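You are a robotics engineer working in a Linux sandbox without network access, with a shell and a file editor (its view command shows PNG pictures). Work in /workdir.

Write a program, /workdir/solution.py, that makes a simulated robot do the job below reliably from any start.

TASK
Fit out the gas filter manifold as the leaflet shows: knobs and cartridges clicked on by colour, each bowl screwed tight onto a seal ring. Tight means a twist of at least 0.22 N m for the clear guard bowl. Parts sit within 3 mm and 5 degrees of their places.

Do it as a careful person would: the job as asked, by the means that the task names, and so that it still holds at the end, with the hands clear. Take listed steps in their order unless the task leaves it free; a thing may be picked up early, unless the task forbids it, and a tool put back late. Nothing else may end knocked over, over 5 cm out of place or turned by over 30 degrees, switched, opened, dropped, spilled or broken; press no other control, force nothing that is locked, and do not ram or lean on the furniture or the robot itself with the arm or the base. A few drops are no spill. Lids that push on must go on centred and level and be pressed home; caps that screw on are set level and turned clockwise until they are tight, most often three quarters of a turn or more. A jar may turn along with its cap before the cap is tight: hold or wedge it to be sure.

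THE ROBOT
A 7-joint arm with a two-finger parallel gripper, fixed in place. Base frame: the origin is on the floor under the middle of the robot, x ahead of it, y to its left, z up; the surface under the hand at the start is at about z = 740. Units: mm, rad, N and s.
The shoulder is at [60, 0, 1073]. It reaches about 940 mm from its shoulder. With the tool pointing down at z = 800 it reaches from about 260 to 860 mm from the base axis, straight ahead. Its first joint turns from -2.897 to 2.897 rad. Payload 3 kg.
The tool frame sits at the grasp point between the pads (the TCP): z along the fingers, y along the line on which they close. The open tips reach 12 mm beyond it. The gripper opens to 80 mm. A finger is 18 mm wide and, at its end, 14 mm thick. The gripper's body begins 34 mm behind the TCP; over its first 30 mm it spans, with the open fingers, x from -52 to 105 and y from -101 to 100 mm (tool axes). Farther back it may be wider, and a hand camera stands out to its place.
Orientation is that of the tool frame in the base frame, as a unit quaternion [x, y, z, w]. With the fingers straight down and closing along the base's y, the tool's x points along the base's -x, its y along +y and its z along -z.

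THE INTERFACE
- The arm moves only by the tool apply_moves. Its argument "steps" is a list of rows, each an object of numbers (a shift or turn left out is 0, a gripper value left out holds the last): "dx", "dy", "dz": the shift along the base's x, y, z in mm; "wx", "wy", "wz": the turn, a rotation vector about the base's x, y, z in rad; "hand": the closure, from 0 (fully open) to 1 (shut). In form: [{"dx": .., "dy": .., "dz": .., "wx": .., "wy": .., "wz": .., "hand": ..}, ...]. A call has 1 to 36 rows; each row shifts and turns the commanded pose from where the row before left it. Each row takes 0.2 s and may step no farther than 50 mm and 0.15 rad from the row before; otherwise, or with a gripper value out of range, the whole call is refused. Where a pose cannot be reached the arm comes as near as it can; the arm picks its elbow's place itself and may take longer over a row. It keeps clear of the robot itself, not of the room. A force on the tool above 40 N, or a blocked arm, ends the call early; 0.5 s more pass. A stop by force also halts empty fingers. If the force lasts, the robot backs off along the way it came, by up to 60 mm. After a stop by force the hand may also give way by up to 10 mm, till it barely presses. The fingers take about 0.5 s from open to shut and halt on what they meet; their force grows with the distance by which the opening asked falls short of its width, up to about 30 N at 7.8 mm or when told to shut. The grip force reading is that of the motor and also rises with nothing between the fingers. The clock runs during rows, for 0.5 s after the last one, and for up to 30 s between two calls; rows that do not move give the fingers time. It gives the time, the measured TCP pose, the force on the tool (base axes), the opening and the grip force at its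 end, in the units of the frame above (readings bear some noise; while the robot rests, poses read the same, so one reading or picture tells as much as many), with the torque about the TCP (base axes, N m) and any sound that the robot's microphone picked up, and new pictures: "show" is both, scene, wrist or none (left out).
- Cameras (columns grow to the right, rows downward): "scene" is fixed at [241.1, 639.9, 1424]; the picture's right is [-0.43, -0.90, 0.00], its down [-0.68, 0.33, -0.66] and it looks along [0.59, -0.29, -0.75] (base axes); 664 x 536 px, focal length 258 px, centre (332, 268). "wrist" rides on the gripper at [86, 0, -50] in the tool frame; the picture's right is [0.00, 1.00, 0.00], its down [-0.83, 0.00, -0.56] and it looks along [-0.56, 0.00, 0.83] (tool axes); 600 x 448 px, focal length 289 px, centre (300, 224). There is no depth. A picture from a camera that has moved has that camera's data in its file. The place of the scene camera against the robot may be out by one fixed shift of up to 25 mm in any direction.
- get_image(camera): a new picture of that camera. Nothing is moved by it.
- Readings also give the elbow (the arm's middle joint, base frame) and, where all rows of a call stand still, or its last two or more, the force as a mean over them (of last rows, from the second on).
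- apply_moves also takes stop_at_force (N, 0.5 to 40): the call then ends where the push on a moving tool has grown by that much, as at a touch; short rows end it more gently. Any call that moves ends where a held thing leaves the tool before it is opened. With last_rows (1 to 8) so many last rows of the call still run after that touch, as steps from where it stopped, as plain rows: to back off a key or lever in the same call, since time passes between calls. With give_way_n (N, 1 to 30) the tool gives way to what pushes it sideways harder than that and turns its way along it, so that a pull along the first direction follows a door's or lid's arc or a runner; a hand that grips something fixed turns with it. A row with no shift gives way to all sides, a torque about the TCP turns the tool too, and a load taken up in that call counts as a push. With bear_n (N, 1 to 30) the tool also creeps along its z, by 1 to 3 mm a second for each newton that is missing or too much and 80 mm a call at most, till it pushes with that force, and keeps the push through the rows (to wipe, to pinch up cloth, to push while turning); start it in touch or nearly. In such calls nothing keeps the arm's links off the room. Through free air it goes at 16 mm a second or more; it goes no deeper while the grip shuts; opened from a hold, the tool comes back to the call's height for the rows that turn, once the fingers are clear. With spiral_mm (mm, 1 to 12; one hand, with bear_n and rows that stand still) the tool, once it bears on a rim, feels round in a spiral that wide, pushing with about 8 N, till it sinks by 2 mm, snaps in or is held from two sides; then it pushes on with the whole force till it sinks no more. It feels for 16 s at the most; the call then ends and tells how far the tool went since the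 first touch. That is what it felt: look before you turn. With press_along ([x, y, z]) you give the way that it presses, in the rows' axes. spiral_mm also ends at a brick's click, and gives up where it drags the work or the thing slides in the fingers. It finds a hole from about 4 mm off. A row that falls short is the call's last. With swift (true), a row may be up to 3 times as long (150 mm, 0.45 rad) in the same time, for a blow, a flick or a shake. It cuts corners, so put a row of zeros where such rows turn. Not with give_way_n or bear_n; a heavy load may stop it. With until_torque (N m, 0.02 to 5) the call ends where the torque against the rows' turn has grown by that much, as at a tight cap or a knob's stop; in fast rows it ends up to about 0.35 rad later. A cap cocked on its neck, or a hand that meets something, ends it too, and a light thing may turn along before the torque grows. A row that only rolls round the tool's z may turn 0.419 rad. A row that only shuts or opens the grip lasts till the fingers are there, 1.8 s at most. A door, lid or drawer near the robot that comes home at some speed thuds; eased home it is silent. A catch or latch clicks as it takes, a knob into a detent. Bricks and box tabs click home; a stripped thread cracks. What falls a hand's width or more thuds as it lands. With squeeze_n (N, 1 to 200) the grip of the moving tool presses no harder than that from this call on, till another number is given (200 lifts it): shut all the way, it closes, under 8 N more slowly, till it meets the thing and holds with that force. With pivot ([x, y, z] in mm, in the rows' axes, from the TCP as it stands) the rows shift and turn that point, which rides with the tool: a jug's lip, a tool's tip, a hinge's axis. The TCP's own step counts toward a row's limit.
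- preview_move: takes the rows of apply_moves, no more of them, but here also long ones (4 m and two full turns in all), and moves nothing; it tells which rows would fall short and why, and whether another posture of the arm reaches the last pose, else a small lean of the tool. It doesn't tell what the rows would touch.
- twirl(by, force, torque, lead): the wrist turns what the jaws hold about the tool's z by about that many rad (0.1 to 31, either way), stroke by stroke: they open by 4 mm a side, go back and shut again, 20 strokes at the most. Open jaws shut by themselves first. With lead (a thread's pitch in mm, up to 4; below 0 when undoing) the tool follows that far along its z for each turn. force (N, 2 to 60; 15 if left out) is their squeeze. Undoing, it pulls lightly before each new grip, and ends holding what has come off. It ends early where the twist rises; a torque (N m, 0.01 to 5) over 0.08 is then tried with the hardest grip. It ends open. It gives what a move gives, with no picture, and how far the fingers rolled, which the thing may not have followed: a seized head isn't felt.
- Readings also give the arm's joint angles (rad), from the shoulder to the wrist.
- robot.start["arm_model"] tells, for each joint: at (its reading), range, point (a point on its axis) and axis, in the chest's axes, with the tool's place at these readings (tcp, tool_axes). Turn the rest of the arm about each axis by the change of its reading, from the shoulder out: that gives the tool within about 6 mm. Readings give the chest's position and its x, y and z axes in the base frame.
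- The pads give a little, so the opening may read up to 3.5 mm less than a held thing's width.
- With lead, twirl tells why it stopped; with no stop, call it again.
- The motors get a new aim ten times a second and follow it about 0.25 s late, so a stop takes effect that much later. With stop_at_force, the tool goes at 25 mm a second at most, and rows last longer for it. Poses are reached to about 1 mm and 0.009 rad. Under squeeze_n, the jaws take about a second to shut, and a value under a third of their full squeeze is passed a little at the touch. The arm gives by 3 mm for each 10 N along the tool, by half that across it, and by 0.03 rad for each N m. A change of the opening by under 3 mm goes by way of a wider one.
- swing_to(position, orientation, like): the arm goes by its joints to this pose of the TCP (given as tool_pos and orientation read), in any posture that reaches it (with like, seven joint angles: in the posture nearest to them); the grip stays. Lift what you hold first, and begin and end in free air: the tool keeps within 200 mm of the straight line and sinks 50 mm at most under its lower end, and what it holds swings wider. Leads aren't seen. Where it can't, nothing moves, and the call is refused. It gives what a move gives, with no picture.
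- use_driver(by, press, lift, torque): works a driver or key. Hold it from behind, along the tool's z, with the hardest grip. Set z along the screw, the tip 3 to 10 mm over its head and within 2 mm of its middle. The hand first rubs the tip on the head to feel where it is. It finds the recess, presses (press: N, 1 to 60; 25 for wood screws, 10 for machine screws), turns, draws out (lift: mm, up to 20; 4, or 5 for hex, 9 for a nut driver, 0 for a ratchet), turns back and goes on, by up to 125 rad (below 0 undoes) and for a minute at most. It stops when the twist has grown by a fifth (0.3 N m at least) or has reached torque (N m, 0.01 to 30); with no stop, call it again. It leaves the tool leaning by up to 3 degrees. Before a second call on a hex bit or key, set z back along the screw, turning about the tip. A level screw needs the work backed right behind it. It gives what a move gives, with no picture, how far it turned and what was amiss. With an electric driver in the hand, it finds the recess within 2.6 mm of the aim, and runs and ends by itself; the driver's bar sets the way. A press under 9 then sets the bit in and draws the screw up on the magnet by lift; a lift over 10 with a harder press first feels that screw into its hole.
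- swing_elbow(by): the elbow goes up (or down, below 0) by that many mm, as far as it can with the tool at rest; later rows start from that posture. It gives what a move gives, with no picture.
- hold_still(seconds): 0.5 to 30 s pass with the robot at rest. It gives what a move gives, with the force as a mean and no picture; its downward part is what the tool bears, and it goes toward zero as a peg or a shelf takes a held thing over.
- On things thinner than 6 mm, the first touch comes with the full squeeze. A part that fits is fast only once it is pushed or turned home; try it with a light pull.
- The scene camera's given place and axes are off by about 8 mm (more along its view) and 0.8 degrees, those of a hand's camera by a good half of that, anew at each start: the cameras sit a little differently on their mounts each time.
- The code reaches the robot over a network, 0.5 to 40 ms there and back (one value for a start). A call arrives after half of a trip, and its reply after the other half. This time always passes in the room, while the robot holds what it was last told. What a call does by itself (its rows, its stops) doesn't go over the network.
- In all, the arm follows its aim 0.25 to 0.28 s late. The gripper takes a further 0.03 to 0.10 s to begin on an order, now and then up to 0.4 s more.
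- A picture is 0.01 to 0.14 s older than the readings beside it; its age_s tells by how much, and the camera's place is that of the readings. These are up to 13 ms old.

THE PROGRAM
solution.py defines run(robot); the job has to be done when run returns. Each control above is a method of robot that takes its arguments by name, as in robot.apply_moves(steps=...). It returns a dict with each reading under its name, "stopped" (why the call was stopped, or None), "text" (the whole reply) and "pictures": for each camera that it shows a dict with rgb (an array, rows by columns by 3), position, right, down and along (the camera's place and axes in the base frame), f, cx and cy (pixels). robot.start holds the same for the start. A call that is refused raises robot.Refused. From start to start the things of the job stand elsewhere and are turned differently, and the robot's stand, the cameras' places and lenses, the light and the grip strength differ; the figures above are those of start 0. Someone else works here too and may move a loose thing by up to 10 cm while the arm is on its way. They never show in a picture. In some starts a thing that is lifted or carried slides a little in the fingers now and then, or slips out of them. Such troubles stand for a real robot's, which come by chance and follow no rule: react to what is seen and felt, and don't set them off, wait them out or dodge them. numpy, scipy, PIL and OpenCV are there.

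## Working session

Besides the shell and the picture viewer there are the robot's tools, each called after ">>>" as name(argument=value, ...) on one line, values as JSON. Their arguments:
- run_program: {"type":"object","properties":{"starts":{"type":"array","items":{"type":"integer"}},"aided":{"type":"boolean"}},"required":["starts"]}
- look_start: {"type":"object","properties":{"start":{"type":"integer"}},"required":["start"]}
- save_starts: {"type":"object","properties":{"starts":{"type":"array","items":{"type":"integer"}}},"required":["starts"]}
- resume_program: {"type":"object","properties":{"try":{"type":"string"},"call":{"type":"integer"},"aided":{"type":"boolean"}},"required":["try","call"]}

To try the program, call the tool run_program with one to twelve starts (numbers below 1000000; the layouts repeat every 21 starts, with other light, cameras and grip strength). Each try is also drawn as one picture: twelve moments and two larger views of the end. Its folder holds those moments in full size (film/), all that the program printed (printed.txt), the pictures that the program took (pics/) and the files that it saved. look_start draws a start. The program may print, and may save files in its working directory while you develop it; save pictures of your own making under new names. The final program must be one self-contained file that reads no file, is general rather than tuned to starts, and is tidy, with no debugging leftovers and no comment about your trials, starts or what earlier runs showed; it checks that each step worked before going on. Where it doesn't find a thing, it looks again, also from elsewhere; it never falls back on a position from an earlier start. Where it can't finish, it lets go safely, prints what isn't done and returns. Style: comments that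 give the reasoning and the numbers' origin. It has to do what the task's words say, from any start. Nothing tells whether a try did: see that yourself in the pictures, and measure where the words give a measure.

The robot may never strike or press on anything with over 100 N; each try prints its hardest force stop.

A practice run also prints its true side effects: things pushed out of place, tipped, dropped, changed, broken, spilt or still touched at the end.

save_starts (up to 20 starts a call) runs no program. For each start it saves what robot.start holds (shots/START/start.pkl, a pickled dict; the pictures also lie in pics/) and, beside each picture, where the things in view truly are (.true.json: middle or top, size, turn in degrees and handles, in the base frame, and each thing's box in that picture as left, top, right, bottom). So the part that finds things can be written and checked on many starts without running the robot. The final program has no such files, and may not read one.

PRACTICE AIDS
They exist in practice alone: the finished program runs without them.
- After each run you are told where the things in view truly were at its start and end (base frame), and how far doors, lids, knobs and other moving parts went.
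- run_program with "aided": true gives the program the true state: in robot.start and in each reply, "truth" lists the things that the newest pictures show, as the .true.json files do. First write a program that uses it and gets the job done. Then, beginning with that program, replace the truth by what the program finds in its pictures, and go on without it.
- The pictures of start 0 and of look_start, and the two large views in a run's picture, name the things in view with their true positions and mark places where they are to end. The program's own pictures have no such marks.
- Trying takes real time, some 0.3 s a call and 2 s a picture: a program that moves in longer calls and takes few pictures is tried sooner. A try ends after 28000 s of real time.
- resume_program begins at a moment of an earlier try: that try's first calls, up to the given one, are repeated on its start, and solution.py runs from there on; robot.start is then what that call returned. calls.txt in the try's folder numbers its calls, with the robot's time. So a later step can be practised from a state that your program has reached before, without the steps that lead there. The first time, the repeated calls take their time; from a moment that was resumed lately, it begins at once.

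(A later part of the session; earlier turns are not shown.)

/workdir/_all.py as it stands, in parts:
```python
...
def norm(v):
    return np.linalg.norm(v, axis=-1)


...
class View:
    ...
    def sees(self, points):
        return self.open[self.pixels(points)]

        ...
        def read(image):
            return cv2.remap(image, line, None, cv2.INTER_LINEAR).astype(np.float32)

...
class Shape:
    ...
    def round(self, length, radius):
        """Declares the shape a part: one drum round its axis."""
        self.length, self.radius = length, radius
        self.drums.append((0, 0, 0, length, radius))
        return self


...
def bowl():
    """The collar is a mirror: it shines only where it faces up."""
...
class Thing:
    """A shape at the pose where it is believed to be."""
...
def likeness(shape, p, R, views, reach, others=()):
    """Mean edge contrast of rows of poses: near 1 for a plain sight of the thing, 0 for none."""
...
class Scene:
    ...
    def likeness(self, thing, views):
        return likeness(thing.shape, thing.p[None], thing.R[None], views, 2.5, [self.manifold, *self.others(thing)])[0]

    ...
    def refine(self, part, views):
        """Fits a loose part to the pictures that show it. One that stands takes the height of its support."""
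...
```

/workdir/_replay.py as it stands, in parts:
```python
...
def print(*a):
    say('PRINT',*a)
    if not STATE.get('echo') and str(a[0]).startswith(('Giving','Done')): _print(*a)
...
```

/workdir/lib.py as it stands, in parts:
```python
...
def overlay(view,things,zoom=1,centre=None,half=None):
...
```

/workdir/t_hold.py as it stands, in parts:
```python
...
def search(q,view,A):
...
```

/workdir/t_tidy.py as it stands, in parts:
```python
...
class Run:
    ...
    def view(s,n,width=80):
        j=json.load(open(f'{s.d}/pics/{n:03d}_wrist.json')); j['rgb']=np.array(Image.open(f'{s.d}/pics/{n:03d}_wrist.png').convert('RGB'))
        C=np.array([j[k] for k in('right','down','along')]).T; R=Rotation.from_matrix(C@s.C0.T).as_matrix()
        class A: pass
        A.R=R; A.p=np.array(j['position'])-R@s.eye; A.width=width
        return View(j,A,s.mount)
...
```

View /workdir/runs/038_start182/film.png

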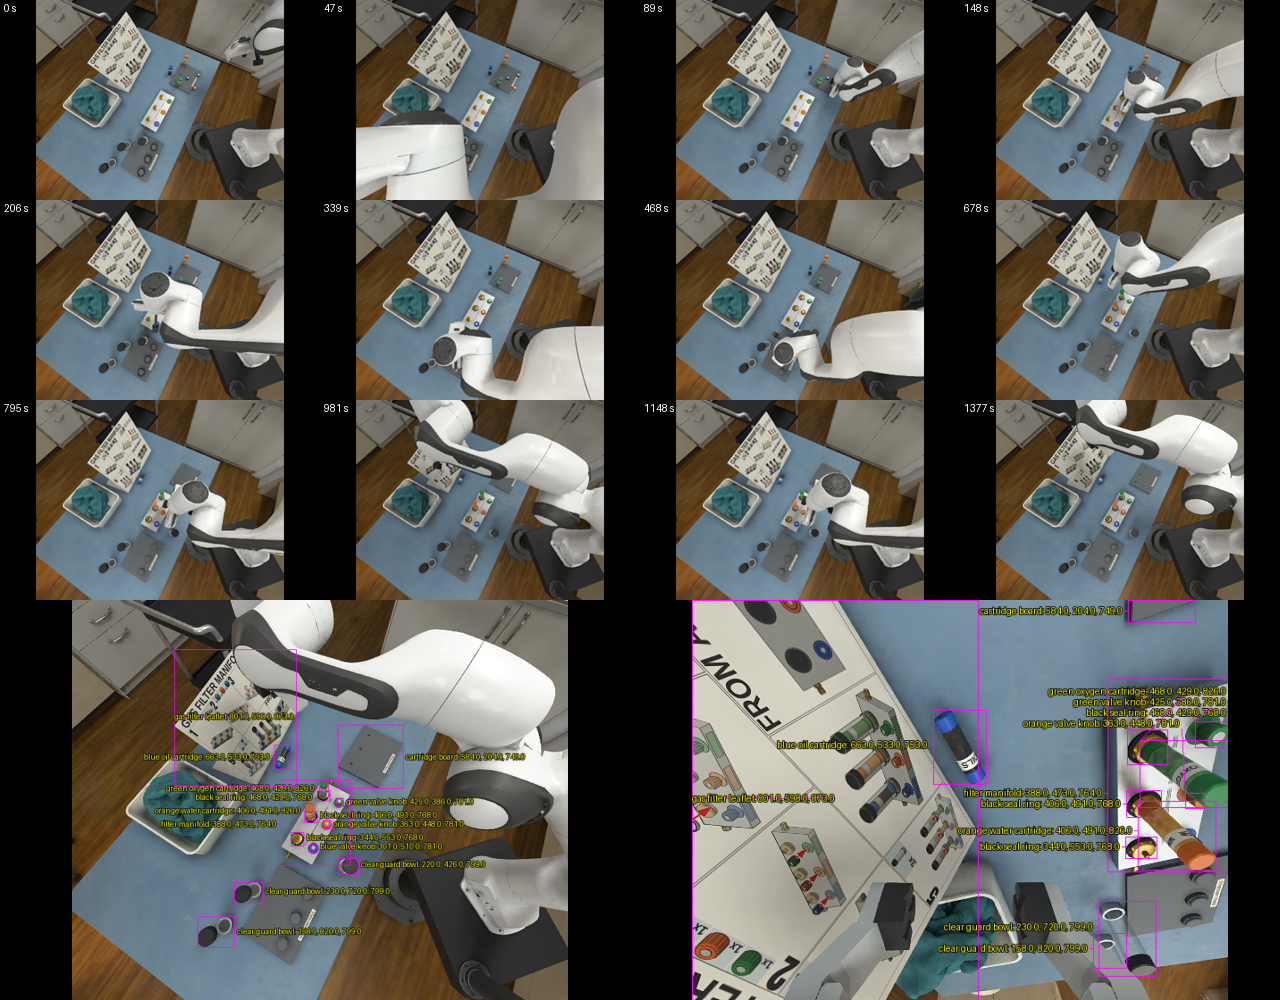

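```bash
cd /workdir; cat src/2_arm.py src/1_base.py
```

```text
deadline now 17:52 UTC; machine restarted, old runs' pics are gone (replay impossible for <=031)
11:55 SLIDE=24, pop check, stand aside after touch (v/src_032). x_drop.py = stress tail injecting drops (run AIDED); batch 032 on 200-211
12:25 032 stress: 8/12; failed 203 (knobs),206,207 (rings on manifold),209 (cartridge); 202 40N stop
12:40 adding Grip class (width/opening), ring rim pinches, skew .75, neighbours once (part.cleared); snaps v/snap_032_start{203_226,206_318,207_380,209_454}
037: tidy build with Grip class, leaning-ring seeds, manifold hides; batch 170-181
# ---------------------------------------------------------------------------
# The arm
# ---------------------------------------------------------------------------

class Kinematics:
    """The arm's own model, for judging many tool poses without moving."""

    def __init__(self, start):
        model = start["arm_model"]
        origin, axes = np.array(start["chest position"]), np.array(start["chest axes"])
        self.zero = np.array(model["at"])
        self.low, self.high = np.array(model["range"]).T
        self.points = origin + np.array(model["point"]) @ axes
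        self.axes = unit(np.array(model["axis"]) @ axes)
        self.tcp = origin + np.array(model["tcp"]) @ axes
        self.tool = (np.array(model["tool_axes"]) @ axes).T
        self.shoulder = self.points[0]

    def forward(self, q):
        """Joint points, joint axes, TCP and tool axes for rows of joint angles."""
        R, t = np.tile(np.eye(3), (len(q), 1, 1)), np.zeros((len(q), 3))
        points, axes = [], []
        for point, axis, angle in zip(self.points, self.axes, (q - self.zero).T):
            points.append(R @ point + t)
            axes.append(R @ axis)
            R = R @ turn(np.outer(angle, axis))
            t = points[-1] - R @ point
        return np.stack(points, 1), np.stack(axes, 1), R @ self.tcp + t, R @ self.tool

    def polar(self, p, R, last_joint=None):
        """A pose as (bearing, radius, height, lean x, lean y, roll) about the shoulder.

        Paths that are straight in these keep the arm's shape and never wind the last joint past
        its ends; the roll is unwrapped about that joint's angle, or else the middle of its range.
        """
        offset = p - self.shoulder
        bearing = np.arctan2(offset[..., 1], offset[..., 0])
        local = yawed(-bearing) @ R
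        lean = swing(-UP, local[..., 2])
        level = turn(-lean) @ local
        middle = -(self.low[6] + self.high[6]) / 2 if last_joint is None else -last_joint
        roll = np.arctan2(-level[..., 0, 1], level[..., 1, 1])
        roll = (roll - middle + np.pi) % (2 * np.pi) - np.pi + middle
        return np.stack([bearing, norm(offset[..., :2]), p[..., 2], lean[..., 0], lean[..., 1], roll], -1)

    def pose(self, polar):
        bearing, radius, height, lean_x, lean_y, roll = np.moveaxis(polar, -1, 0)
        p = np.stack([self.shoulder[0] + radius * np.cos(bearing),
                      self.shoulder[1] + radius * np.sin(bearing), height], -1)
        lean = turn(np.stack([lean_x, lean_y, 0 * roll], -1))
        return p, yawed(bearing) @ lean @ yawed(roll) @ DOWN

    def solve(self, p, R):
        """Elbow-up joint angles for rows of poses, and the strain of each (inf: out of reach)."""
        polar = self.polar(p, R)
        q = np.tile([0, 0.4, 0, 2.0, 0, 0.8, 0], (len(p), 1))
        q[:, 0], q[:, 6] = polar[:, 0], -polar[:, 5]
        for _ in range(30):
            points, axes, tcp, tool = self.forward(q)
            # 300 mm weigh as much as one radian, about the length of a link.
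            miss = np.c_[(p - tcp) / 300, rotvec(R @ tool.transpose(0, 2, 1))]
            J = np.concatenate([np.cross(axes, tcp[:, None] - points) / 300, axes], 2)
            inverse = J @ np.linalg.inv(J.transpose(0, 2, 1) @ J + 1e-3 * np.eye(6))
            relax = -q * [0, 0, 0.3, 0, 0.1, 0, 0]  # spare freedom keeps the arm in one plane
            rest = miss - np.einsum("nji,nj->ni", J, relax)
            step = relax + np.einsum("nji,ni->nj", inverse, rest)
            q = q + step / np.maximum(1, np.abs(step).max(1) / 0.35)[:, None]
            q[:, 3] = np.maximum(q[:, 3], 0.6)  # the elbow is straight at 0.47
            q = np.clip(q, self.low + 0.12, self.high - 0.12)
        room = np.minimum(q - self.low, self.high - q).min(1)
        # With joint 6 near zero the hand lines up with the forearm, and joint 5 may flip.
        strain = (ramp(q[:, 5], 0.4, -0.1) + ramp(q[:, 3], 1.0, 0.6)
                  + ramp(np.abs(q[:, 4]), 0.9, 1.7) + ramp(room, 0.45, 0.12))
        reached = (norm(miss) < 0.006) & (q[:, 5] > -0.15) & (np.abs(q[:, 4]) < 1.8)
        return q, np.where(reached, strain, np.inf)


class Arm:
    """Sends moves, and keeps track of the commanded and the measured pose."""

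    def __init__(self, robot):
        self.robot = robot
        self.model = Kinematics(robot.start)
        self.note(robot.start)
        self.take_aim()

    def note(self, reply):
        self.reply = reply
        self.p = np.array(reply["tool_pos"], float)
        self.R = Rotation.from_quat(reply["orientation"]).as_matrix()
        self.width = reply["gripper_width"]
        self.force = np.array(reply.get("mean force", reply["contact_force"]), float)
        self.heard = str(reply.get("heard", ""))
        return reply

    @property
    def tips(self):
        """Height of the fingers' lowest point."""
        return min((self.p + grid(*zip(*box)) @ self.R.T)[:, 2].min() for box in finger_boxes(self.width))

    @property
    def polar(self):
        """The commanded pose, with the roll wound as it really is: a twirl may leave it at its very end."""
        return self.model.polar(self.aim_p, self.aim_R, self.reply["joint angles"][6])

    def take_aim(self):
        """After a stop the robot commands the pose that it measures."""
        self.aim_p, self.aim_R = self.p.copy(), self.R.copy()

    def rows(self, poses):
        p, R, rows = self.aim_p, self.aim_R, []
        for next_p, next_R in poses:
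            values = np.r_[next_p - p, rotvec(next_R @ R.T)]
            rows.append(dict(zip(("dx", "dy", "dz", "wx", "wy", "wz"), map(float, values))))
            p, R = next_p, next_R
        return rows

    def follow(self, poses, **options):
        """Runs through the poses, a row each. Returns why it stopped early, or None."""
        heard = ""
        for first in range(0, len(poses), 36):
            piece = poses[first:first + 36]
            self.note(self.robot.apply_moves(steps=self.rows(piece), **options))
            self.heard = heard = heard + self.heard
            if self.reply["stopped"]:
                self.take_aim()
                return self.reply["stopped"]
            self.aim_p, self.aim_R = piece[-1]
        return None

    def line(self, p, R=None, step=30.0, rest=0, **options):
        """Straight to a pose in rows of at most step mm, then so many rows at rest."""
        R = self.aim_R if R is None else R
        shift, twist = p - self.aim_p, rotvec(R @ self.aim_R.T)
        count = int(max(1, np.ceil(norm(shift) / step), np.ceil(norm(twist) / min(0.12, step / 100))))
        poses = [(self.aim_p + shift * s, turn(twist * s) @ self.aim_R) for s in np.arange(1, count + 1) / count]
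        return self.follow(poses + poses[-1:] * rest, **options)

    def shift(self, by, **options):
        return self.line(self.aim_p + by, **options)

    def align(self, R):
        if norm(rotvec(R @ self.aim_R.T)) > 0.01:
            self.line(self.aim_p, R)

    def settle(self, target, within, point=np.zeros(3)):
        """Joint friction leaves the tool up to 3 mm off: aims beside a target till a point of the tool is on it.

        The 0.01 rad that it leaves in the axes stay; turning by so little only shakes the joints.
        """
        for _ in range(6):
            miss = target - self.p - self.R @ point
            if norm(miss * [1, 1, 0.4]) < within or self.shift(0.8 * miss, step=3, rest=1, stop_at_force=8):
                return

    def jaws(self, opening):
        self.note(self.robot.apply_moves(steps=[{"hand": float(np.clip(1 - opening / 80, 0, 1))}]))
        if self.reply["stopped"]:
            self.take_aim()

    def twirl(self, by, **options):
        """Turns what the jaws hold along a thread. Returns how far, and why it stopped."""
        self.note(self.robot.twirl(by=float(by), **options))
        self.take_aim()
        return abs(self.reply.get("fingers rolled", 0)), self.reply["stopped"] or ""

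    def sweep(self, path, step=40.0):
        """Straight up to a path in polar form and along it. Returns False, unmoved, if it is out of reach."""
        p, R = self.model.pose(path)
        cost = np.maximum(norm(np.diff(p, axis=0)) / step, norm(rotvec(R[1:] @ R[:-1].transpose(0, 2, 1))) / 0.13)
        done = np.r_[0, np.cumsum(cost + 1e-6)]
        rows = np.stack([np.interp(span(0, done[-1], 1), done, column) for column in path.T], 1)
        poses = list(zip(*self.model.pose(rows)))
        stride = int(np.ceil(len(poses) / 35))
        if "would fall short" in self.robot.preview_move(steps=self.rows(poses[:-1:stride] + poses[-1:])):
            return False
        stopped = (norm(poses[0][0] - self.aim_p) > 2 and self.line(*poses[0], step)) or self.follow(poses[1:])
        if stopped:
            raise Trouble(f"the arm was stopped on its way ({stopped})")
        # The robot's own choice of elbow drifts sideways over many moves, till poses fall out of reach.
        if abs(self.reply["joint angles"][2] - self.model.solve(self.p[None], self.R[None])[0][0, 2]) > 0.4:
            self.shift(40 * UP)
            self.swing_to(self.aim_p, self.aim_R)
            self.line(*poses[-1])
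        return True

    def unwind(self):
        """Out of an awkward posture into an easy one. A swing may sink 50 mm, so it starts well over the leaflet."""
        self.line(np.r_[self.aim_p[:2], TABLE + 380])
        self.take_aim()
        self.swing_to(*self.model.pose(np.array([self.polar[0], 450, TABLE + 380, 0, 0, 0])))

    def swing_to(self, p, R):
        """By the joints into the elbow-up posture; only for free air."""
        q, _ = self.model.solve(p[None], R[None])
        try:
            self.note(self.robot.swing_to(position=p.tolist(), like=q[0].tolist(),
                                          orientation=Rotation.from_matrix(R).as_quat().tolist()))
        except self.robot.Refused as refusal:
            raise Trouble(f"the arm cannot get there ({refusal})")
        self.take_aim()


"""Fits out the gas filter manifold in the leaflet's order: knobs, seal rings, cartridges, bowls.

The hand camera calibrates itself on the manifold and finds each part by its outline. A part that
stands goes straight to its seat; one that lies is first stood up on the table. Each step is checked
by sight, force or sound, and a part that is not where it should be is looked for again.

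Units are mm, rad and N. A pose is a position p with a rotation matrix R, in the base frame.
"""

import cv2
import numpy as np
from scipy import ndimage
from scipy.linalg import block_diag
from scipy.spatial.transform import Rotation

UP = np.array([0.0, 0.0, 1.0])
DOWN = np.diag([-1.0, 1.0, -1.0])  # fingers down, hand camera on the robot's side
TABLE = 740.0                      # the table top, as the task gives it


class Trouble(Exception):
    """A step did not work; the caller looks again or gives the step up."""


def norm(v):
    return np.linalg.norm(v, axis=-1)


def unit(v):
    v = np.asarray(v, float)
    return v / np.maximum(norm(v), 1e-9)[..., None]


def turn(rotvec):
    return Rotation.from_rotvec(rotvec).as_matrix()


def rotvec(matrix):
    return Rotation.from_matrix(matrix).as_rotvec()


def yawed(angle):
    return turn(np.multiply.outer(angle, UP))


def angle_between(a, b):
    return np.arctan2(norm(np.cross(a, b)), np.sum(a * b, -1))


def swing(a, b):
    """Rotation vector of the shortest turn from direction a to direction b."""
    return unit(np.cross(a, b)) * angle_between(a, b)[..., None]


def frame_along(axes):
    """Frames with these z axes and a level y axis."""
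    y = yawed(np.arctan2(axes[..., 1], axes[..., 0]))[..., 1]
    return np.stack([np.cross(y, axes), y, axes], -1)


def ramp(x, low, high):
    return np.clip((x - low) / (high - low), 0, 1)


def grid(*axes):
    return np.stack(np.meshgrid(*axes, indexing="ij"), -1).reshape(-1, len(axes))


def span(low, high, step):
    """Even steps from low to high, both included, none longer than step."""
    return np.linspace(low, high, int(np.ceil((high - low) / step)) + 1)
```

```bash
cd /workdir && cat src/3_view.py; cat dev_spy.py; cat x_drop.py; grep -n "" runs/038_start182/calls.txt | sed -n 440,500p | cut -c1-170
```

```text
# ---------------------------------------------------------------------------
# Pictures of the hand camera
# ---------------------------------------------------------------------------

SHADES = ("green", "orange", "blue", "brass", "white", "black", "grey")
FULL = 40    # grey levels of a shade map that make one clear edge
TIPS = 12.3  # how far the fingers reach beyond the TCP


def finger_boxes(opening):
    """Low and high corners of the fingers in the tool frame; they thicken toward the palm."""
    inner = opening / 2
    boxes = [((-9.5, inner, -4), (9.5, inner + 14.5, TIPS)),
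             ((-10.5, inner, -16), (10.5, inner + 22, -4)),
             ((-11, inner, -34), (11, inner + 28, -16))]
    return boxes + [((low[0], -high[1], low[2]), (high[0], -low[1], high[2])) for low, high in boxes]


def shade_maps(rgb):
    """How much each pixel looks like each of SHADES, and how much like the bare table."""
    level = np.log(cv2.GaussianBlur(rgb, (0, 0), 0.6) + 8)
    red, blue, light = level[..., 0] - level[..., 1], level[..., 2] - level[..., 1], level.mean(2)
    # The blue table is the reference for colour cast and exposure. Against white
    # it reads 0.18 less red and 0.125 more blue than green, in log units.
    table = (red > -0.4) & (red < -0.05) & (blue - red > 0.12) & (np.abs(blue - 0.13) < 0.15) & (light > 4.3)
    if table.mean() > 0.03:
        red, blue = red - np.median(red[table]) - 0.18, blue - np.median(blue[table]) + 0.125
        light = light - np.median(light[table])
    else:
        light = light - np.median(light)
    green = ramp(-np.maximum(red, blue), 0.08, 0.35)
    orange = ramp(red, 0.25, 0.55)  # brass reads 0.22, the orange parts 0.6
    navy = ramp(blue, 0.25, 0.5)
    brass = ramp(-blue, 0.25, 0.7) * (1 - orange) * (1 - green)
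    # In bright light the red of an orange face is cut off, and only its lack of blue still tells.
    orange = np.maximum(orange, ramp(rgb[..., 0], 235, 250) * ramp(-blue, 0.1, 0.3))
    plain = (1 - ramp(np.maximum(np.abs(red), np.abs(blue)), 0.28, 0.45)) * (1 - orange)
    grey = plain * ramp(blue - red, 0.24, 0.12)
    # Relative to the table, the boards read -0.25 in light and black plastic -0.6 or less.
    white = plain * (np.clip(light + 0.8, 0, 1.3) / 0.3 + 0.7 * grey)
    black = plain * (np.clip(0.2 - light, 0, 1.4) / 0.35 + 0.7 * grey)
    maps = np.stack([1.5 * green, 1.5 * orange, 1.5 * navy, 1.5 * brass, white, black, 1.2 * grey])
    bare = plain * ramp(blue - red, 0.15, 0.23) * (light > -0.8)
    return (maps * FULL).astype(np.uint8), (bare * 255).astype(np.uint8)


class View:
    """One picture, with the camera's pose corrected by its mounting error."""

    def __init__(self, picture, arm, mount):
        self.rgb = np.array(picture["rgb"], np.uint8)
        self.maps, self.bare = shade_maps(self.rgb.astype(np.float32))
        self.f = picture["f"]
        self.centre = np.array([picture["cx"], picture["cy"]]) - 0.5  # pixel centres are whole numbers
        self.given_eye = np.array(picture["position"], float)
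        self.given_axes = Rotation.from_matrix(np.array([picture[k] for k in ("right", "down", "along")]).T).as_matrix()
        self.in_front = [arm.p + grid(*zip(*box)) @ arm.R.T for box in finger_boxes(arm.width)]
        self.remount(mount)

    def remount(self, mount):
        """Places the camera, and masks what is in front. mount: its shift and rotation vector, in its own axes."""
        self.eye = self.given_eye + self.given_axes @ mount[:3]
        self.axes = self.given_axes @ turn(mount[3:])
        hidden = np.ones(self.bare.shape, np.uint8)
        hidden[1:-1, 1:-1] = 0
        for corners in self.in_front:
            cv2.fillConvexPoly(hidden, cv2.convexHull(np.int32(np.round(self.project(corners)))), 1)
        self.open = cv2.dilate(hidden, np.ones((5, 5), np.uint8)) == 0

    def project(self, points):
        local = (points - self.eye) @ self.axes
        return self.f * local[..., :2] / np.maximum(local[..., 2:], 1e-3) + self.centre

    def pixels(self, points):
        """Row and column of each point; those outside land on the masked border."""
        rows, columns = self.open.shape
        column, row = np.moveaxis(np.clip(self.project(points) + 0.5, 0, [columns - 1, rows - 1]).astype(int), -1, 0)
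        return row, column

    def sees(self, points):
        return self.open[self.pixels(points)]

    def black(self, points):
        """The boards read up to 2.5 edges on that map, black plastic 3.3 or more."""
        return self.maps[(SHADES.index("black"), *self.pixels(points))] > 2.8 * FULL

    def on_plane(self, image, plan, height):
        """The image laid onto a level plane, in the cells of a Plan."""
        camera = np.array([[self.f, 0, self.centre[0]], [0, self.f, self.centre[1]], [0, 0, 1]])
        corner = np.r_[plan.corner, height] - self.eye
        warp = camera @ self.axes.T @ np.c_[[0, plan.cell, 0], [plan.cell, 0, 0], corner]
        laid = cv2.warpPerspective(image, warp, (plan.size, plan.size), flags=cv2.INTER_LINEAR | cv2.WARP_INVERSE_MAP)
        cells = np.arange(plan.size)
        laid[np.add.outer(cells * warp[2, 1], cells * warp[2, 0]) + warp[2, 2] < 1] = 0  # behind the camera
        return laid

    def contrast(self, points, normals, shades, reach):
        """How clearly each outline point parts its shade from the surroundings, and which are in sight."""
        inner = self.pixels(points - 2 * normals)  # no deeper, since some rims are 4 mm thin
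        outer = self.pixels(points + reach * normals)
        step = self.maps[(shades, *inner)].astype(np.float32) - self.maps[(shades, *outer)] * normals.any(-1)
        return np.clip(step / FULL, -0.3, 1), self.open[inner] & self.open[outer]

    def edges(self, points, normals, shades, reach):
        """Offset in mm of the likeliest edge along each normal, its weight, and the pixels per mm."""
        steps = np.arange(-reach - 2, reach + 2.01, 0.5)
        middle = self.project(points)
        stride = self.project(points + normals) - middle
        scale = np.maximum(norm(stride), 1e-6)
        line = (middle[:, None] + (stride / scale[:, None])[:, None] * steps[:, None]).astype(np.float32)

        def read(image):
            return cv2.remap(image, line, None, cv2.INTER_LINEAR).astype(np.float32)

        def slope(values):
            return ndimage.gaussian_filter1d(values, 1.4, axis=1, order=1, mode="nearest") * 2

        change = norm(slope(read(self.rgb)))
        shade = np.choose(shades[:, None], [read(layer) for layer in self.maps])
        fitting = ramp(-slope(shade), 0, 0.25 * FULL) + 0.05
        peak = (change >= np.roll(change, 1, 1)) & (change >= np.roll(change, -1, 1)) & (np.abs(steps) <= reach)
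        merit = peak * np.sqrt(change) * fitting * np.exp(-(steps / reach) ** 2)
        best, each = merit.argmax(1).clip(1, len(steps) - 2), np.arange(len(points))
        before, at, after = (change[each, best + k] for k in (-1, 0, 1))
        offset = steps[best] + 0.25 * np.clip((after - before) / np.maximum(2 * at - before - after, 1e-6), -2, 2)
        in_sight = read(self.open.view(np.uint8))[each, best] > 0
        weight = in_sight * peak[each, best] * ramp(at, 2, 12) * np.minimum(fitting[each, best] * 2, 1)
        return offset / scale, weight, scale


class Plan:
    """A square grid over the table; rows run along x and columns along y."""

    def __init__(self, centre, reach, cell):
        self.cell, self.size = cell, int(2 * reach / cell)
        self.corner = centre[:2] - reach

    def cells(self, points):
        index = np.clip((points[..., :2] - self.corner) / self.cell + 0.5, 0, self.size - 1).astype(int)
        return index[..., 0], index[..., 1]

    def points(self, cells):
        return self.corner + cells * self.cell

    def disc(self, radius):
        side = 2 * int(round(radius / self.cell)) + 1
        return cv2.getStructuringElement(cv2.MORPH_ELLIPSE, (side, side))




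# ---- development logging ----
import pickle, traceback, time
LOG=[]; NOTES=[]; STATE={'truth':None,'t':0,'n':0}
def strip(r):
    r=dict(r); r['pictures']={k:{a:b for a,b in v.items() if a!='rgb'} for k,v in r.get('pictures',{}).items()}; return r
def say(*a):
    line=f"[{STATE['n']:4d} {STATE['t']:6.0f}] "+' '.join(str(np.round(x,1).tolist()) if isinstance(x,np.ndarray) else f'{x:.2f}' if isinstance(x,float) else str(x) for x in a)
    NOTES.append(line)
    if STATE.get('echo'): _print(line)
_print=print
def print(*a):
    say('PRINT',*a)
    if not STATE.get('echo') and str(a[0]).startswith(('Giving','Done')): _print(*a)
class Spy:
    def __init__(s,robot): s.r=robot; s.start=robot.start; s.Refused=robot.Refused; LOG.append(('start',{},strip(robot.start)))
    def __getattr__(s,name):
        def call(**k):
            try: r=getattr(s.r,name)(**k)
            except s.r.Refused as e:
                LOG.append((name,k,str(e))); say('REFUSED',name,str(e)[:200]); raise
            LOG.append((name,k,strip(r))); STATE['n']=len(LOG)-1; STATE['t']=r.get('t',STATE['t']); STATE['w']=r.get('gripper_width',STATE.get('w'))
            if r.get('pictures') and 'truth' in r: STATE['truth']=r['truth']
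            if r.get('heard'): say('heard',r['heard'])
            if r.get('stopped') and name!='preview_move': say('stop',name,r['stopped'][:70],np.array(r['contact_force']),'z',float(r['tool_pos'][2]))
            if name=='twirl': say('twirl',r.get('fingers rolled'),r.get('strokes'),np.array(r['tool_pos']),r['ft_torque'])
            if name=='swing_to': say('swing')
            if 'would fall short' in r: say('short',str(r['would fall short'])[:150])
            return r
        return call
def truth_of(q):
    c=[t for t in STATE['truth'] or [] if t['name'].endswith(q.shape.kind) and (q.shape.colour is None or t['name'].startswith(q.shape.colour))]
    if not c: return ['(no truth)'] if STATE['truth'] else []
    mid=q.middle if q.shape.kind!='manifold' else q.at(0,0,24)
    t=min(c,key=lambda t:norm(mid-t['centre']))
    return ['err',mid-t['centre'],'tilt',round(float(np.degrees(np.arccos(np.clip(q.axis[2],-1,1)))),1),'/',t['tilt']]
def wrap(cls,name,before=None,after=None):
    f=getattr(cls,name)
    def g(s,*a,**k):
        if before: before(s,*a,**k)
        r=f(s,*a,**k)
        if after: after(s,r,*a,**k)
        return r
    setattr(cls,name,g)
def pol(j,p,R):
    o=j.arm.model.polar(p,R); return f"R{o[1]:.0f} out{-o[4]:.1f} sd{o[3]:.1f} roll{o[5]:.1f}"
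def mf(j,p): return np.round((p-j.scene.manifold.p)@j.scene.manifold.R)
wrap(Job,'survey',after=lambda j,r:say('SURVEY',len(j.scene.parts),'mount',j.mount[:3],j.mount[3:]*1000,[f'{q}:{np.degrees(np.arccos(np.clip(q.axis[2],-1,1))):.0f}' for q in j.scene.parts if not q.standing]))
wrap(Job,'pick',before=lambda j,q,g,R:say('PICK',q,mf(j,q.middle),'slant',round(np.degrees(np.arctan2(-g.axis[0],-g.axis[2]))),'skew',float(g.axis[1]),np.array(g.point,float),g.at(*g.point),pol(j,q.p-R@g.p,R)),
     after=lambda j,r,q,g,R:say(' gripped w',float(j.arm.width),'grip',j.grip.p))
wrap(Job,'hunt',before=lambda j,p:say('HUNT',mf(j,p),[str(Thing(s,0,0)) for s,c in j.missing()]),after=lambda j,r,p:say(' found',j.scene.parts[-1],mf(j,j.scene.parts[-1].middle),j.scene.parts[-1].standing,*truth_of(j.scene.parts[-1]),'missing',len(j.missing())))
wrap(Scene,'likeness',after=lambda s,r,q,v:say('  like',q,float(r),*truth_of(q)))
wrap(Planner,'choose_goal',after=lambda s,r,g,seat:say('GOAL',r[0],np.round((r[1].middle-s.scene.manifold.p)@s.scene.manifold.R),round(float(np.degrees(np.arccos(np.clip(r[1].axis[2],-1,1)))))))
_hold=search_hold
def search_hold(g,arm,v):
    m0,a0=g.middle,g.axis; r=_hold(g,arm,v); q=Thing(g.shape,arm.p+arm.R@g.p,arm.R@g.R)
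    say('  held',q,'w',float(STATE['w']),'slide',float((arm.R@(g.middle-m0))[2]),*(['ASKEW',arm.R@(g.middle-m0),round(float(np.degrees(angle_between(a0,g.axis))))] if r else []),*truth_of(q)); return r
wrap(Job,'measure_manifold',before=lambda j,v:STATE.update(m=j.scene.manifold.p.copy(),shares=[]),after=lambda j,r,v:say('  manifold moved',j.scene.manifold.p-STATE['m'],'share',np.round(np.array(STATE['shares'])*100),*truth_of(j.scene.manifold)[:2]))
wrap(Job,'seat_part',before=lambda j,s:say('  insert miss',j.arm.p+j.arm.R@j.grip.p-s.p-(SEATS[s.shape.kind][2]+5)*UP),after=lambda j,r,s:say('SEATED',Thing(s.shape,0,0)))
wrap(Job,'press',after=lambda j,r,s,*a:say('  above',float(j.above(s)),'tips',float(j.arm.tips-s.p[2])))
wrap(Job,'feel',before=lambda j:say('FEEL'))
_fit=fit
def fit(*a,**k):
    z=a[0].p[2]; r=_fit(*a,**k)
    if len(r): STATE.setdefault('shares',[]).append(r[-1]); STATE['last']=('share',float(r[-1]),'dz',float(a[0].p[2]-z))
    if k.get('mount') is not None: say('calibration shares',np.round(r*100))
    return r
_like=likeness
def likeness(shape,p,R,views,reach,others=()):
    r=_like(shape,p,R,views,reach,others)
    if len(p)==2: say('  flip',shape.kind,len(views),'home',float(r[0]),'short',float(r[1:].max()),*truth_of(Thing(shape,p[0],R[0])))
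    if len(p)==9 and reach==2: STATE.setdefault('hs',[]).append(round(float(r.max()),2))
    return r
wrap(Scene,'is_home',before=lambda s,q,v:STATE.update(hs=[]),after=lambda s,r,q,v:(r or q in s.parts) and say('INSPECT',q.shape.kind,len(v),r,STATE['hs'],*truth_of(q)))
_run=run
def run(robot):
    t0=time.time()
    try: _run(Spy(robot))
    except Exception:
        say(traceback.format_exc()); _print(traceback.format_exc().strip().splitlines()[-1][:150])
    say('END real',time.time()-t0)
    if not STATE.get('echo'):
        pickle.dump(LOG,open('log.pkl','wb')); open('notes.txt','w').write('\n'.join(NOTES)+'\n')


# dev stress test: lets go of a carried part now and then, to exercise the recovery
_DR = {'rng': None, 'left': 3}
_travel, _follow = Job.travel, Arm.follow
def _stress_travel(self, p, R):
    if _DR['rng'] is None: _DR['rng'] = np.random.default_rng(int(abs(np.sum(self.robot.start['pictures']['wrist']['rgb'], dtype=np.int64))))
    _DR['arm'] = 'truth' in self.robot.start and bool(self.part) and _DR['left'] > 0 and _DR['rng'].random() < (0.12 if self.part and self.part.shape.kind == 'knob' else 0.25)
    try: return _travel(self, p, R)
    finally: _DR['arm'] = False
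def _stress_follow(self, poses, **options):
    if not _DR.get('arm') or len(poses) < 8 or options: return _follow(self, poses, **options)
    _DR['arm'] = False; _DR['left'] -= 1
    k = int(_DR['rng'].integers(3, min(len(poses), 36) + 1))
    rows = self.rows(poses[:k]); rows[-3]['hand'] = float(1 - (self.width + 6) / 80)
    say('INJECTED DROP row', k, 'of', len(poses))
    self.note(self.robot.apply_moves(steps=rows)); self.note(self.robot.apply_moves(steps=[{'hand': 1.0}])); self.take_aim()
    return 'injected'
Job.travel, Arm.follow = _stress_travel, _stress_follow
440:440 673.7 s apply_moves
441:441 674.4 s apply_moves
442:442 674.5 s preview_move
443:443 677.3 s apply_moves
444:444 678.0 s apply_moves
445:445 678.2 s preview_move
446:446 679.6 s apply_moves
447:447 680.4 s apply_moves
448:448 680.5 s preview_move
449:449 683.3 s apply_moves
450:450 684.0 s apply_moves
451:451 684.7 s preview_move
452:452 689.0 s apply_moves
453:453 689.7 s apply_moves
454:454 689.9 s preview_move
455:455 692.6 s apply_moves
456:456 693.4 s apply_moves
457:457 693.5 s preview_move
458:458 695.2 s apply_moves
459:459 695.9 s apply_moves
460:460 696.0 s preview_move
461:461 698.9 s apply_moves
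462:462 699.6 s apply_moves
463:463 701.4 s preview_move
464:464 701.5 s preview_move
465:465 708.9 s apply_moves
466:466 709.6 s apply_moves
467:467 709.7 s preview_move
468:468 712.5 s apply_moves
469:469 713.2 s apply_moves
470:470 713.3 s preview_move
471:471 714.4 s apply_moves
472:472 715.1 s apply_moves
473:473 715.3 s preview_move
474:474 718.1 s apply_moves
475:475 718.8 s apply_moves
476:476 719.5 s preview_move
477:477 723.8 s apply_moves
478:478 724.5 s apply_moves
479:479 724.6 s preview_move
480:480 727.5 s apply_moves
481:481 728.2 s apply_moves
482:482 728.3 s preview_move
483:483 730.0 s apply_moves
484:484 730.8 s apply_moves
485:485 730.9 s preview_move
486:486 733.6 s apply_moves
487:487 734.6 s apply_moves
488:488 736.1 s swing_to
489:489 737.0 s apply_moves
490:490 737.8 s apply_moves
491:491 739.5 s preview_move
492:492 744.4 s apply_moves
493:493 745.2 s apply_moves
494:494 745.3 s preview_move
495:495 748.0 s apply_moves
496:496 748.8 s apply_moves
497:497 748.9 s preview_move
498:498 749.9 s apply_moves
499:499 750.7 s apply_moves
500:500 750.8 s preview_move
```

View /tmp/h182.png

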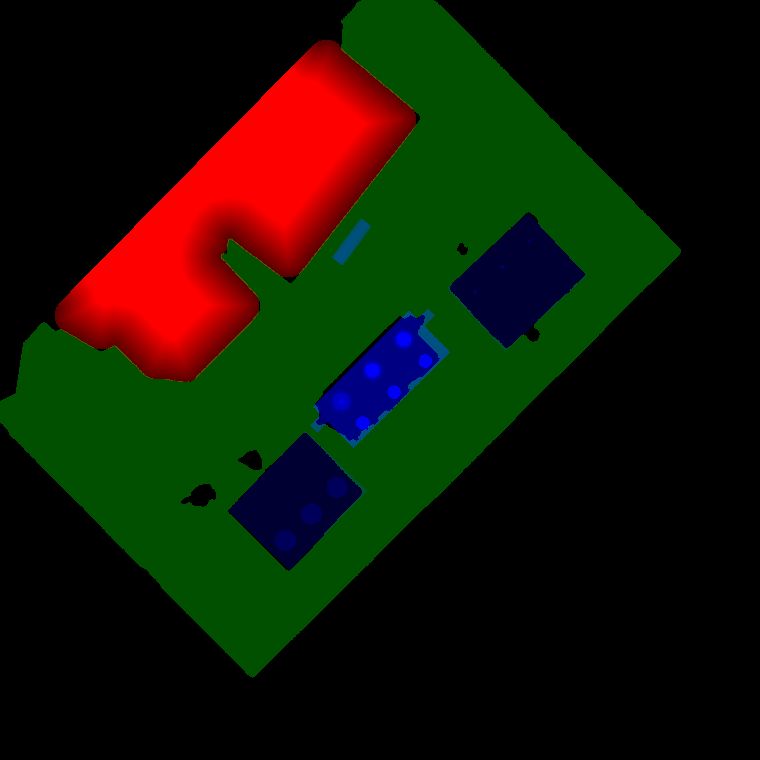

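```bash
cd /workdir && python3 - <<'E'
import glob,re
bad=[];good={}
for f in sorted(glob.glob('runs/0[23]*/notes.txt')):
    L=open(f).read().splitlines()
    for i,l in enumerate(L):
        if '] PICK' in l:
            likes=[]
            for m in L[i+1:i+12]:
                if '  like' in m: likes.append(m)
                if 'HUNT' in m or 'gripped' in m or 'PRINT' in m: break
            for k,m in enumerate(likes):
                v=float(re.search(r'(-?\d\.\d\d)',m.split('like')[1]).group(1)); kind=re.search('knob|ring|cartridge|bowl',m).group(0)
                if v<0.5: bad.append((v,kind,k,f.split('/')[1],m[-60:]))
                good.setdefault(kind,[]).append(v)
for b in sorted(bad): print(b)
import numpy as np
for k,v in good.items(): print(k,len(v),np.percentile(v,[1,3,5,10,50]))
E
```

```text
(-0.04, 'knob', 1, '029_start133', '[ 338    564]   like orange knob -0.04')
(-0.04, 'knob', 1, '032_start210', '  like orange knob -0.04 err [23.3, 74.2, 0.5] tilt 0.00 / 0')
(-0.03, 'knob', 1, '032_start209', '  like orange knob -0.03 err [-2.1, 81.8, 0.5] tilt 0.00 / 0')
(-0.02, 'knob', 1, '031_start167', '[  82    140]   like blue knob -0.02')
(-0.02, 'knob', 1, '033_start218', '  like orange knob -0.02 err [-67.6, 1.2, 0.5] tilt 0.00 / 0')
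(-0.01, 'knob', 1, '033_start212', ' like orange knob -0.01 err [-68.8, 33.6, 0.5] tilt 0.00 / 0')
(-0.0, 'knob', 1, '026_start145', '[  52     98]   like orange knob -0.00')
(-0.0, 'knob', 1, '029_start139', '[ 105    205]   like orange knob -0.00')
(0.01, 'knob', 1, '021_start60', '  like orange knob 0.01 err [-52.0, -4.1, 0.5] tilt 0.00 / 0')
(0.01, 'knob', 1, '029_start158', '[  54     90]   like orange knob 0.01')
(0.01, 'knob', 1, '031_start164', '[ 140    237]   like green knob 0.01')
(0.01, 'knob', 1, '033_start215', '   like green knob 0.01 err [-70.7, 51.8, 0.5] tilt 0.00 / 0')
(0.01, 'ring', 1, '026_start149', '[ 224    393]   like ring 0.01')
(0.06, 'knob', 1, '029_start156', '[ 118    214]   like orange knob 0.06')
(0.06, 'knob', 1, '033_start219', '   like orange knob 0.06 err [54.3, 0.2, 5.7] tilt 30.30 / 0')
(0.09, 'knob', 1, '033_start213', ']   like green knob 0.09 err [85.7, 29.4, 0.5] tilt 0.00 / 0')
(0.12, 'knob', 0, '026_start141', '[ 109    194]   like orange knob 0.12')
(0.14, 'knob', 1, '032_start203', 'ike blue knob 0.14 err [-50.7, -55.1, 0.7] tilt 177.00 / 180')
(0.14, 'knob', 1, '032_start208', 'ke green knob 0.14 err [60.2, -34.5, -0.0] tilt 176.30 / 180')
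(0.17, 'ring', 0, '033_start216', '   1198]   like ring 0.17 err [-3.3, 7.8, 0.0] tilt 0.00 / 0')
(0.4, 'ring', 1, '032_start211', '   266]   like ring 0.40 err [0.8, -0.6, 0.0] tilt 0.00 / 17')
(0.42, 'ring', 1, '022_start108', '[ 266    474]   like ring 0.42')
(0.44, 'bowl', 0, '026_start147', '[ 472    914]   like bowl 0.44')
(0.44, 'bowl', 0, '031_start165', '[ 395    867]   like bowl 0.44')
(0.44, 'bowl', 1, '023_start123', '[ 389    894]   like bowl 0.44')
(0.45, 'bowl', 0, '021_start49', '5    956]   like bowl 0.45 err [0.6, 0.1, 0.5] tilt 0.00 / 0')
(0.45, 'bowl', 0, '023_start123', '[ 387    890]   like bowl 0.45')
(0.45, 'bowl', 1, '021_start49', '7    960]   like bowl 0.45 err [0.3, 0.1, 0.5] tilt 0.00 / 0')
(0.45, 'bowl', 1, '022_start114', '[ 466    978]   like bowl 0.45')
(0.45, 'bowl', 1, '026_start144', '[ 399    885]   like bowl 0.45')
(0.45, 'bowl', 1, '026_start147', '[ 474    918]   like bowl 0.45')
(0.45, 'cartridge', 1, '032_start210', 'ike blue cartridge 0.45 err [-7.7, 0.2, 4.3] tilt 83.20 / 90')
(0.47, 'bowl', 0, '021_start60', '8    900]   like bowl 0.47 err [0.3, 0.6, 0.5] tilt 0.00 / 0')
(0.47, 'bowl', 0, '022_start114', '[ 463    973]   like bowl 0.47')
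(0.47, 'bowl', 0, '029_start154', '[ 394    894]   like bowl 0.47')
(0.47, 'bowl', 1, '021_start60', '0    904]   like bowl 0.47 err [0.3, 0.6, 0.5] tilt 0.00 / 0')
(0.47, 'bowl', 1, '031_start165', '[ 397    871]   like bowl 0.47')
(0.47, 'bowl', 1, '031_start168', '[ 475    917]   like bowl 0.47')
(0.47, 'cartridge', 0, '032_start210', 'ike blue cartridge 0.47 err [-7.7, 0.3, 4.4] tilt 83.20 / 90')
(0.48, 'bowl', 0, '022_start112', '[ 457    969]   like bowl 0.48')
(0.48, 'bowl', 0, '026_start144', '[ 397    881]   like bowl 0.48')
(0.48, 'bowl', 0, '031_start168', '[ 473    913]   like bowl 0.48')
(0.48, 'bowl', 1, '022_start112', '[ 460    974]   like bowl 0.48')
(0.48, 'bowl', 1, '029_start154', '[ 396    898]   like bowl 0.48')
knob 757 [0.0056 0.664  0.75   0.79   1.    ]
ring 715 [0.6014 0.7    0.74   0.78   0.9   ]
cartridge 658 [0.67 0.69 0.69 0.71 0.77]
bowl 710 [0.45   0.5781 0.63   0.67   0.83  ]
```

```bash
cd /workdir && cat > t_186.py <<'E'
from t_tidy import *
r=Run('runs/038_start186'); S=r.S
q=Thing(bowl(),np.array([651.,692,740]),np.eye(3)); q.standing=True
ims=[]
for n in [n for n in r.ns if 510<n<530 or 585<n<600]:
    v=r.view(n,58)
    if not v.sees(q.middle) or norm(v.eye-q.middle)>300: continue
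    S.refine(q,[v]); 
    off=[round(S.likeness(Thing(bowl(),q.p+d,q.R),[v]),2) for d in ([15,0,0],[0,15,0],[-15,0,0],[0,-15,0],[8,0,0],[0,8,0])]
    print(n,q.p,(v.eye-q.p),round(S.likeness(q,[v]),2),off); ims.append(overlay(v,[q]))
Image.fromarray(np.concatenate(ims[:3],1)).save('/tmp/o186.png')
E
python3 t_186.py
```

```text
521 [651.22 692.48 740.  ] [ 13.74  13.38 323.23] 0.41 [np.float64(0.23), np.float64(0.18), np.float64(0.16), np.float64(0.1), np.float64(0.27), np.float64(0.24)]
523 [651.16 693.02 740.  ] [ 13.7   12.04 258.83] 0.37 [np.float64(0.18), np.float64(0.23), np.float64(0.09), np.float64(0.11), np.float64(0.24), np.float64(0.25)]
595 [651.2  692.22 740.  ] [ 13.66  13.27 324.24] 0.41 [np.float64(0.21), np.float64(0.2), np.float64(0.15), np.float64(0.09), np.float64(0.27), np.float64(0.24)]
```

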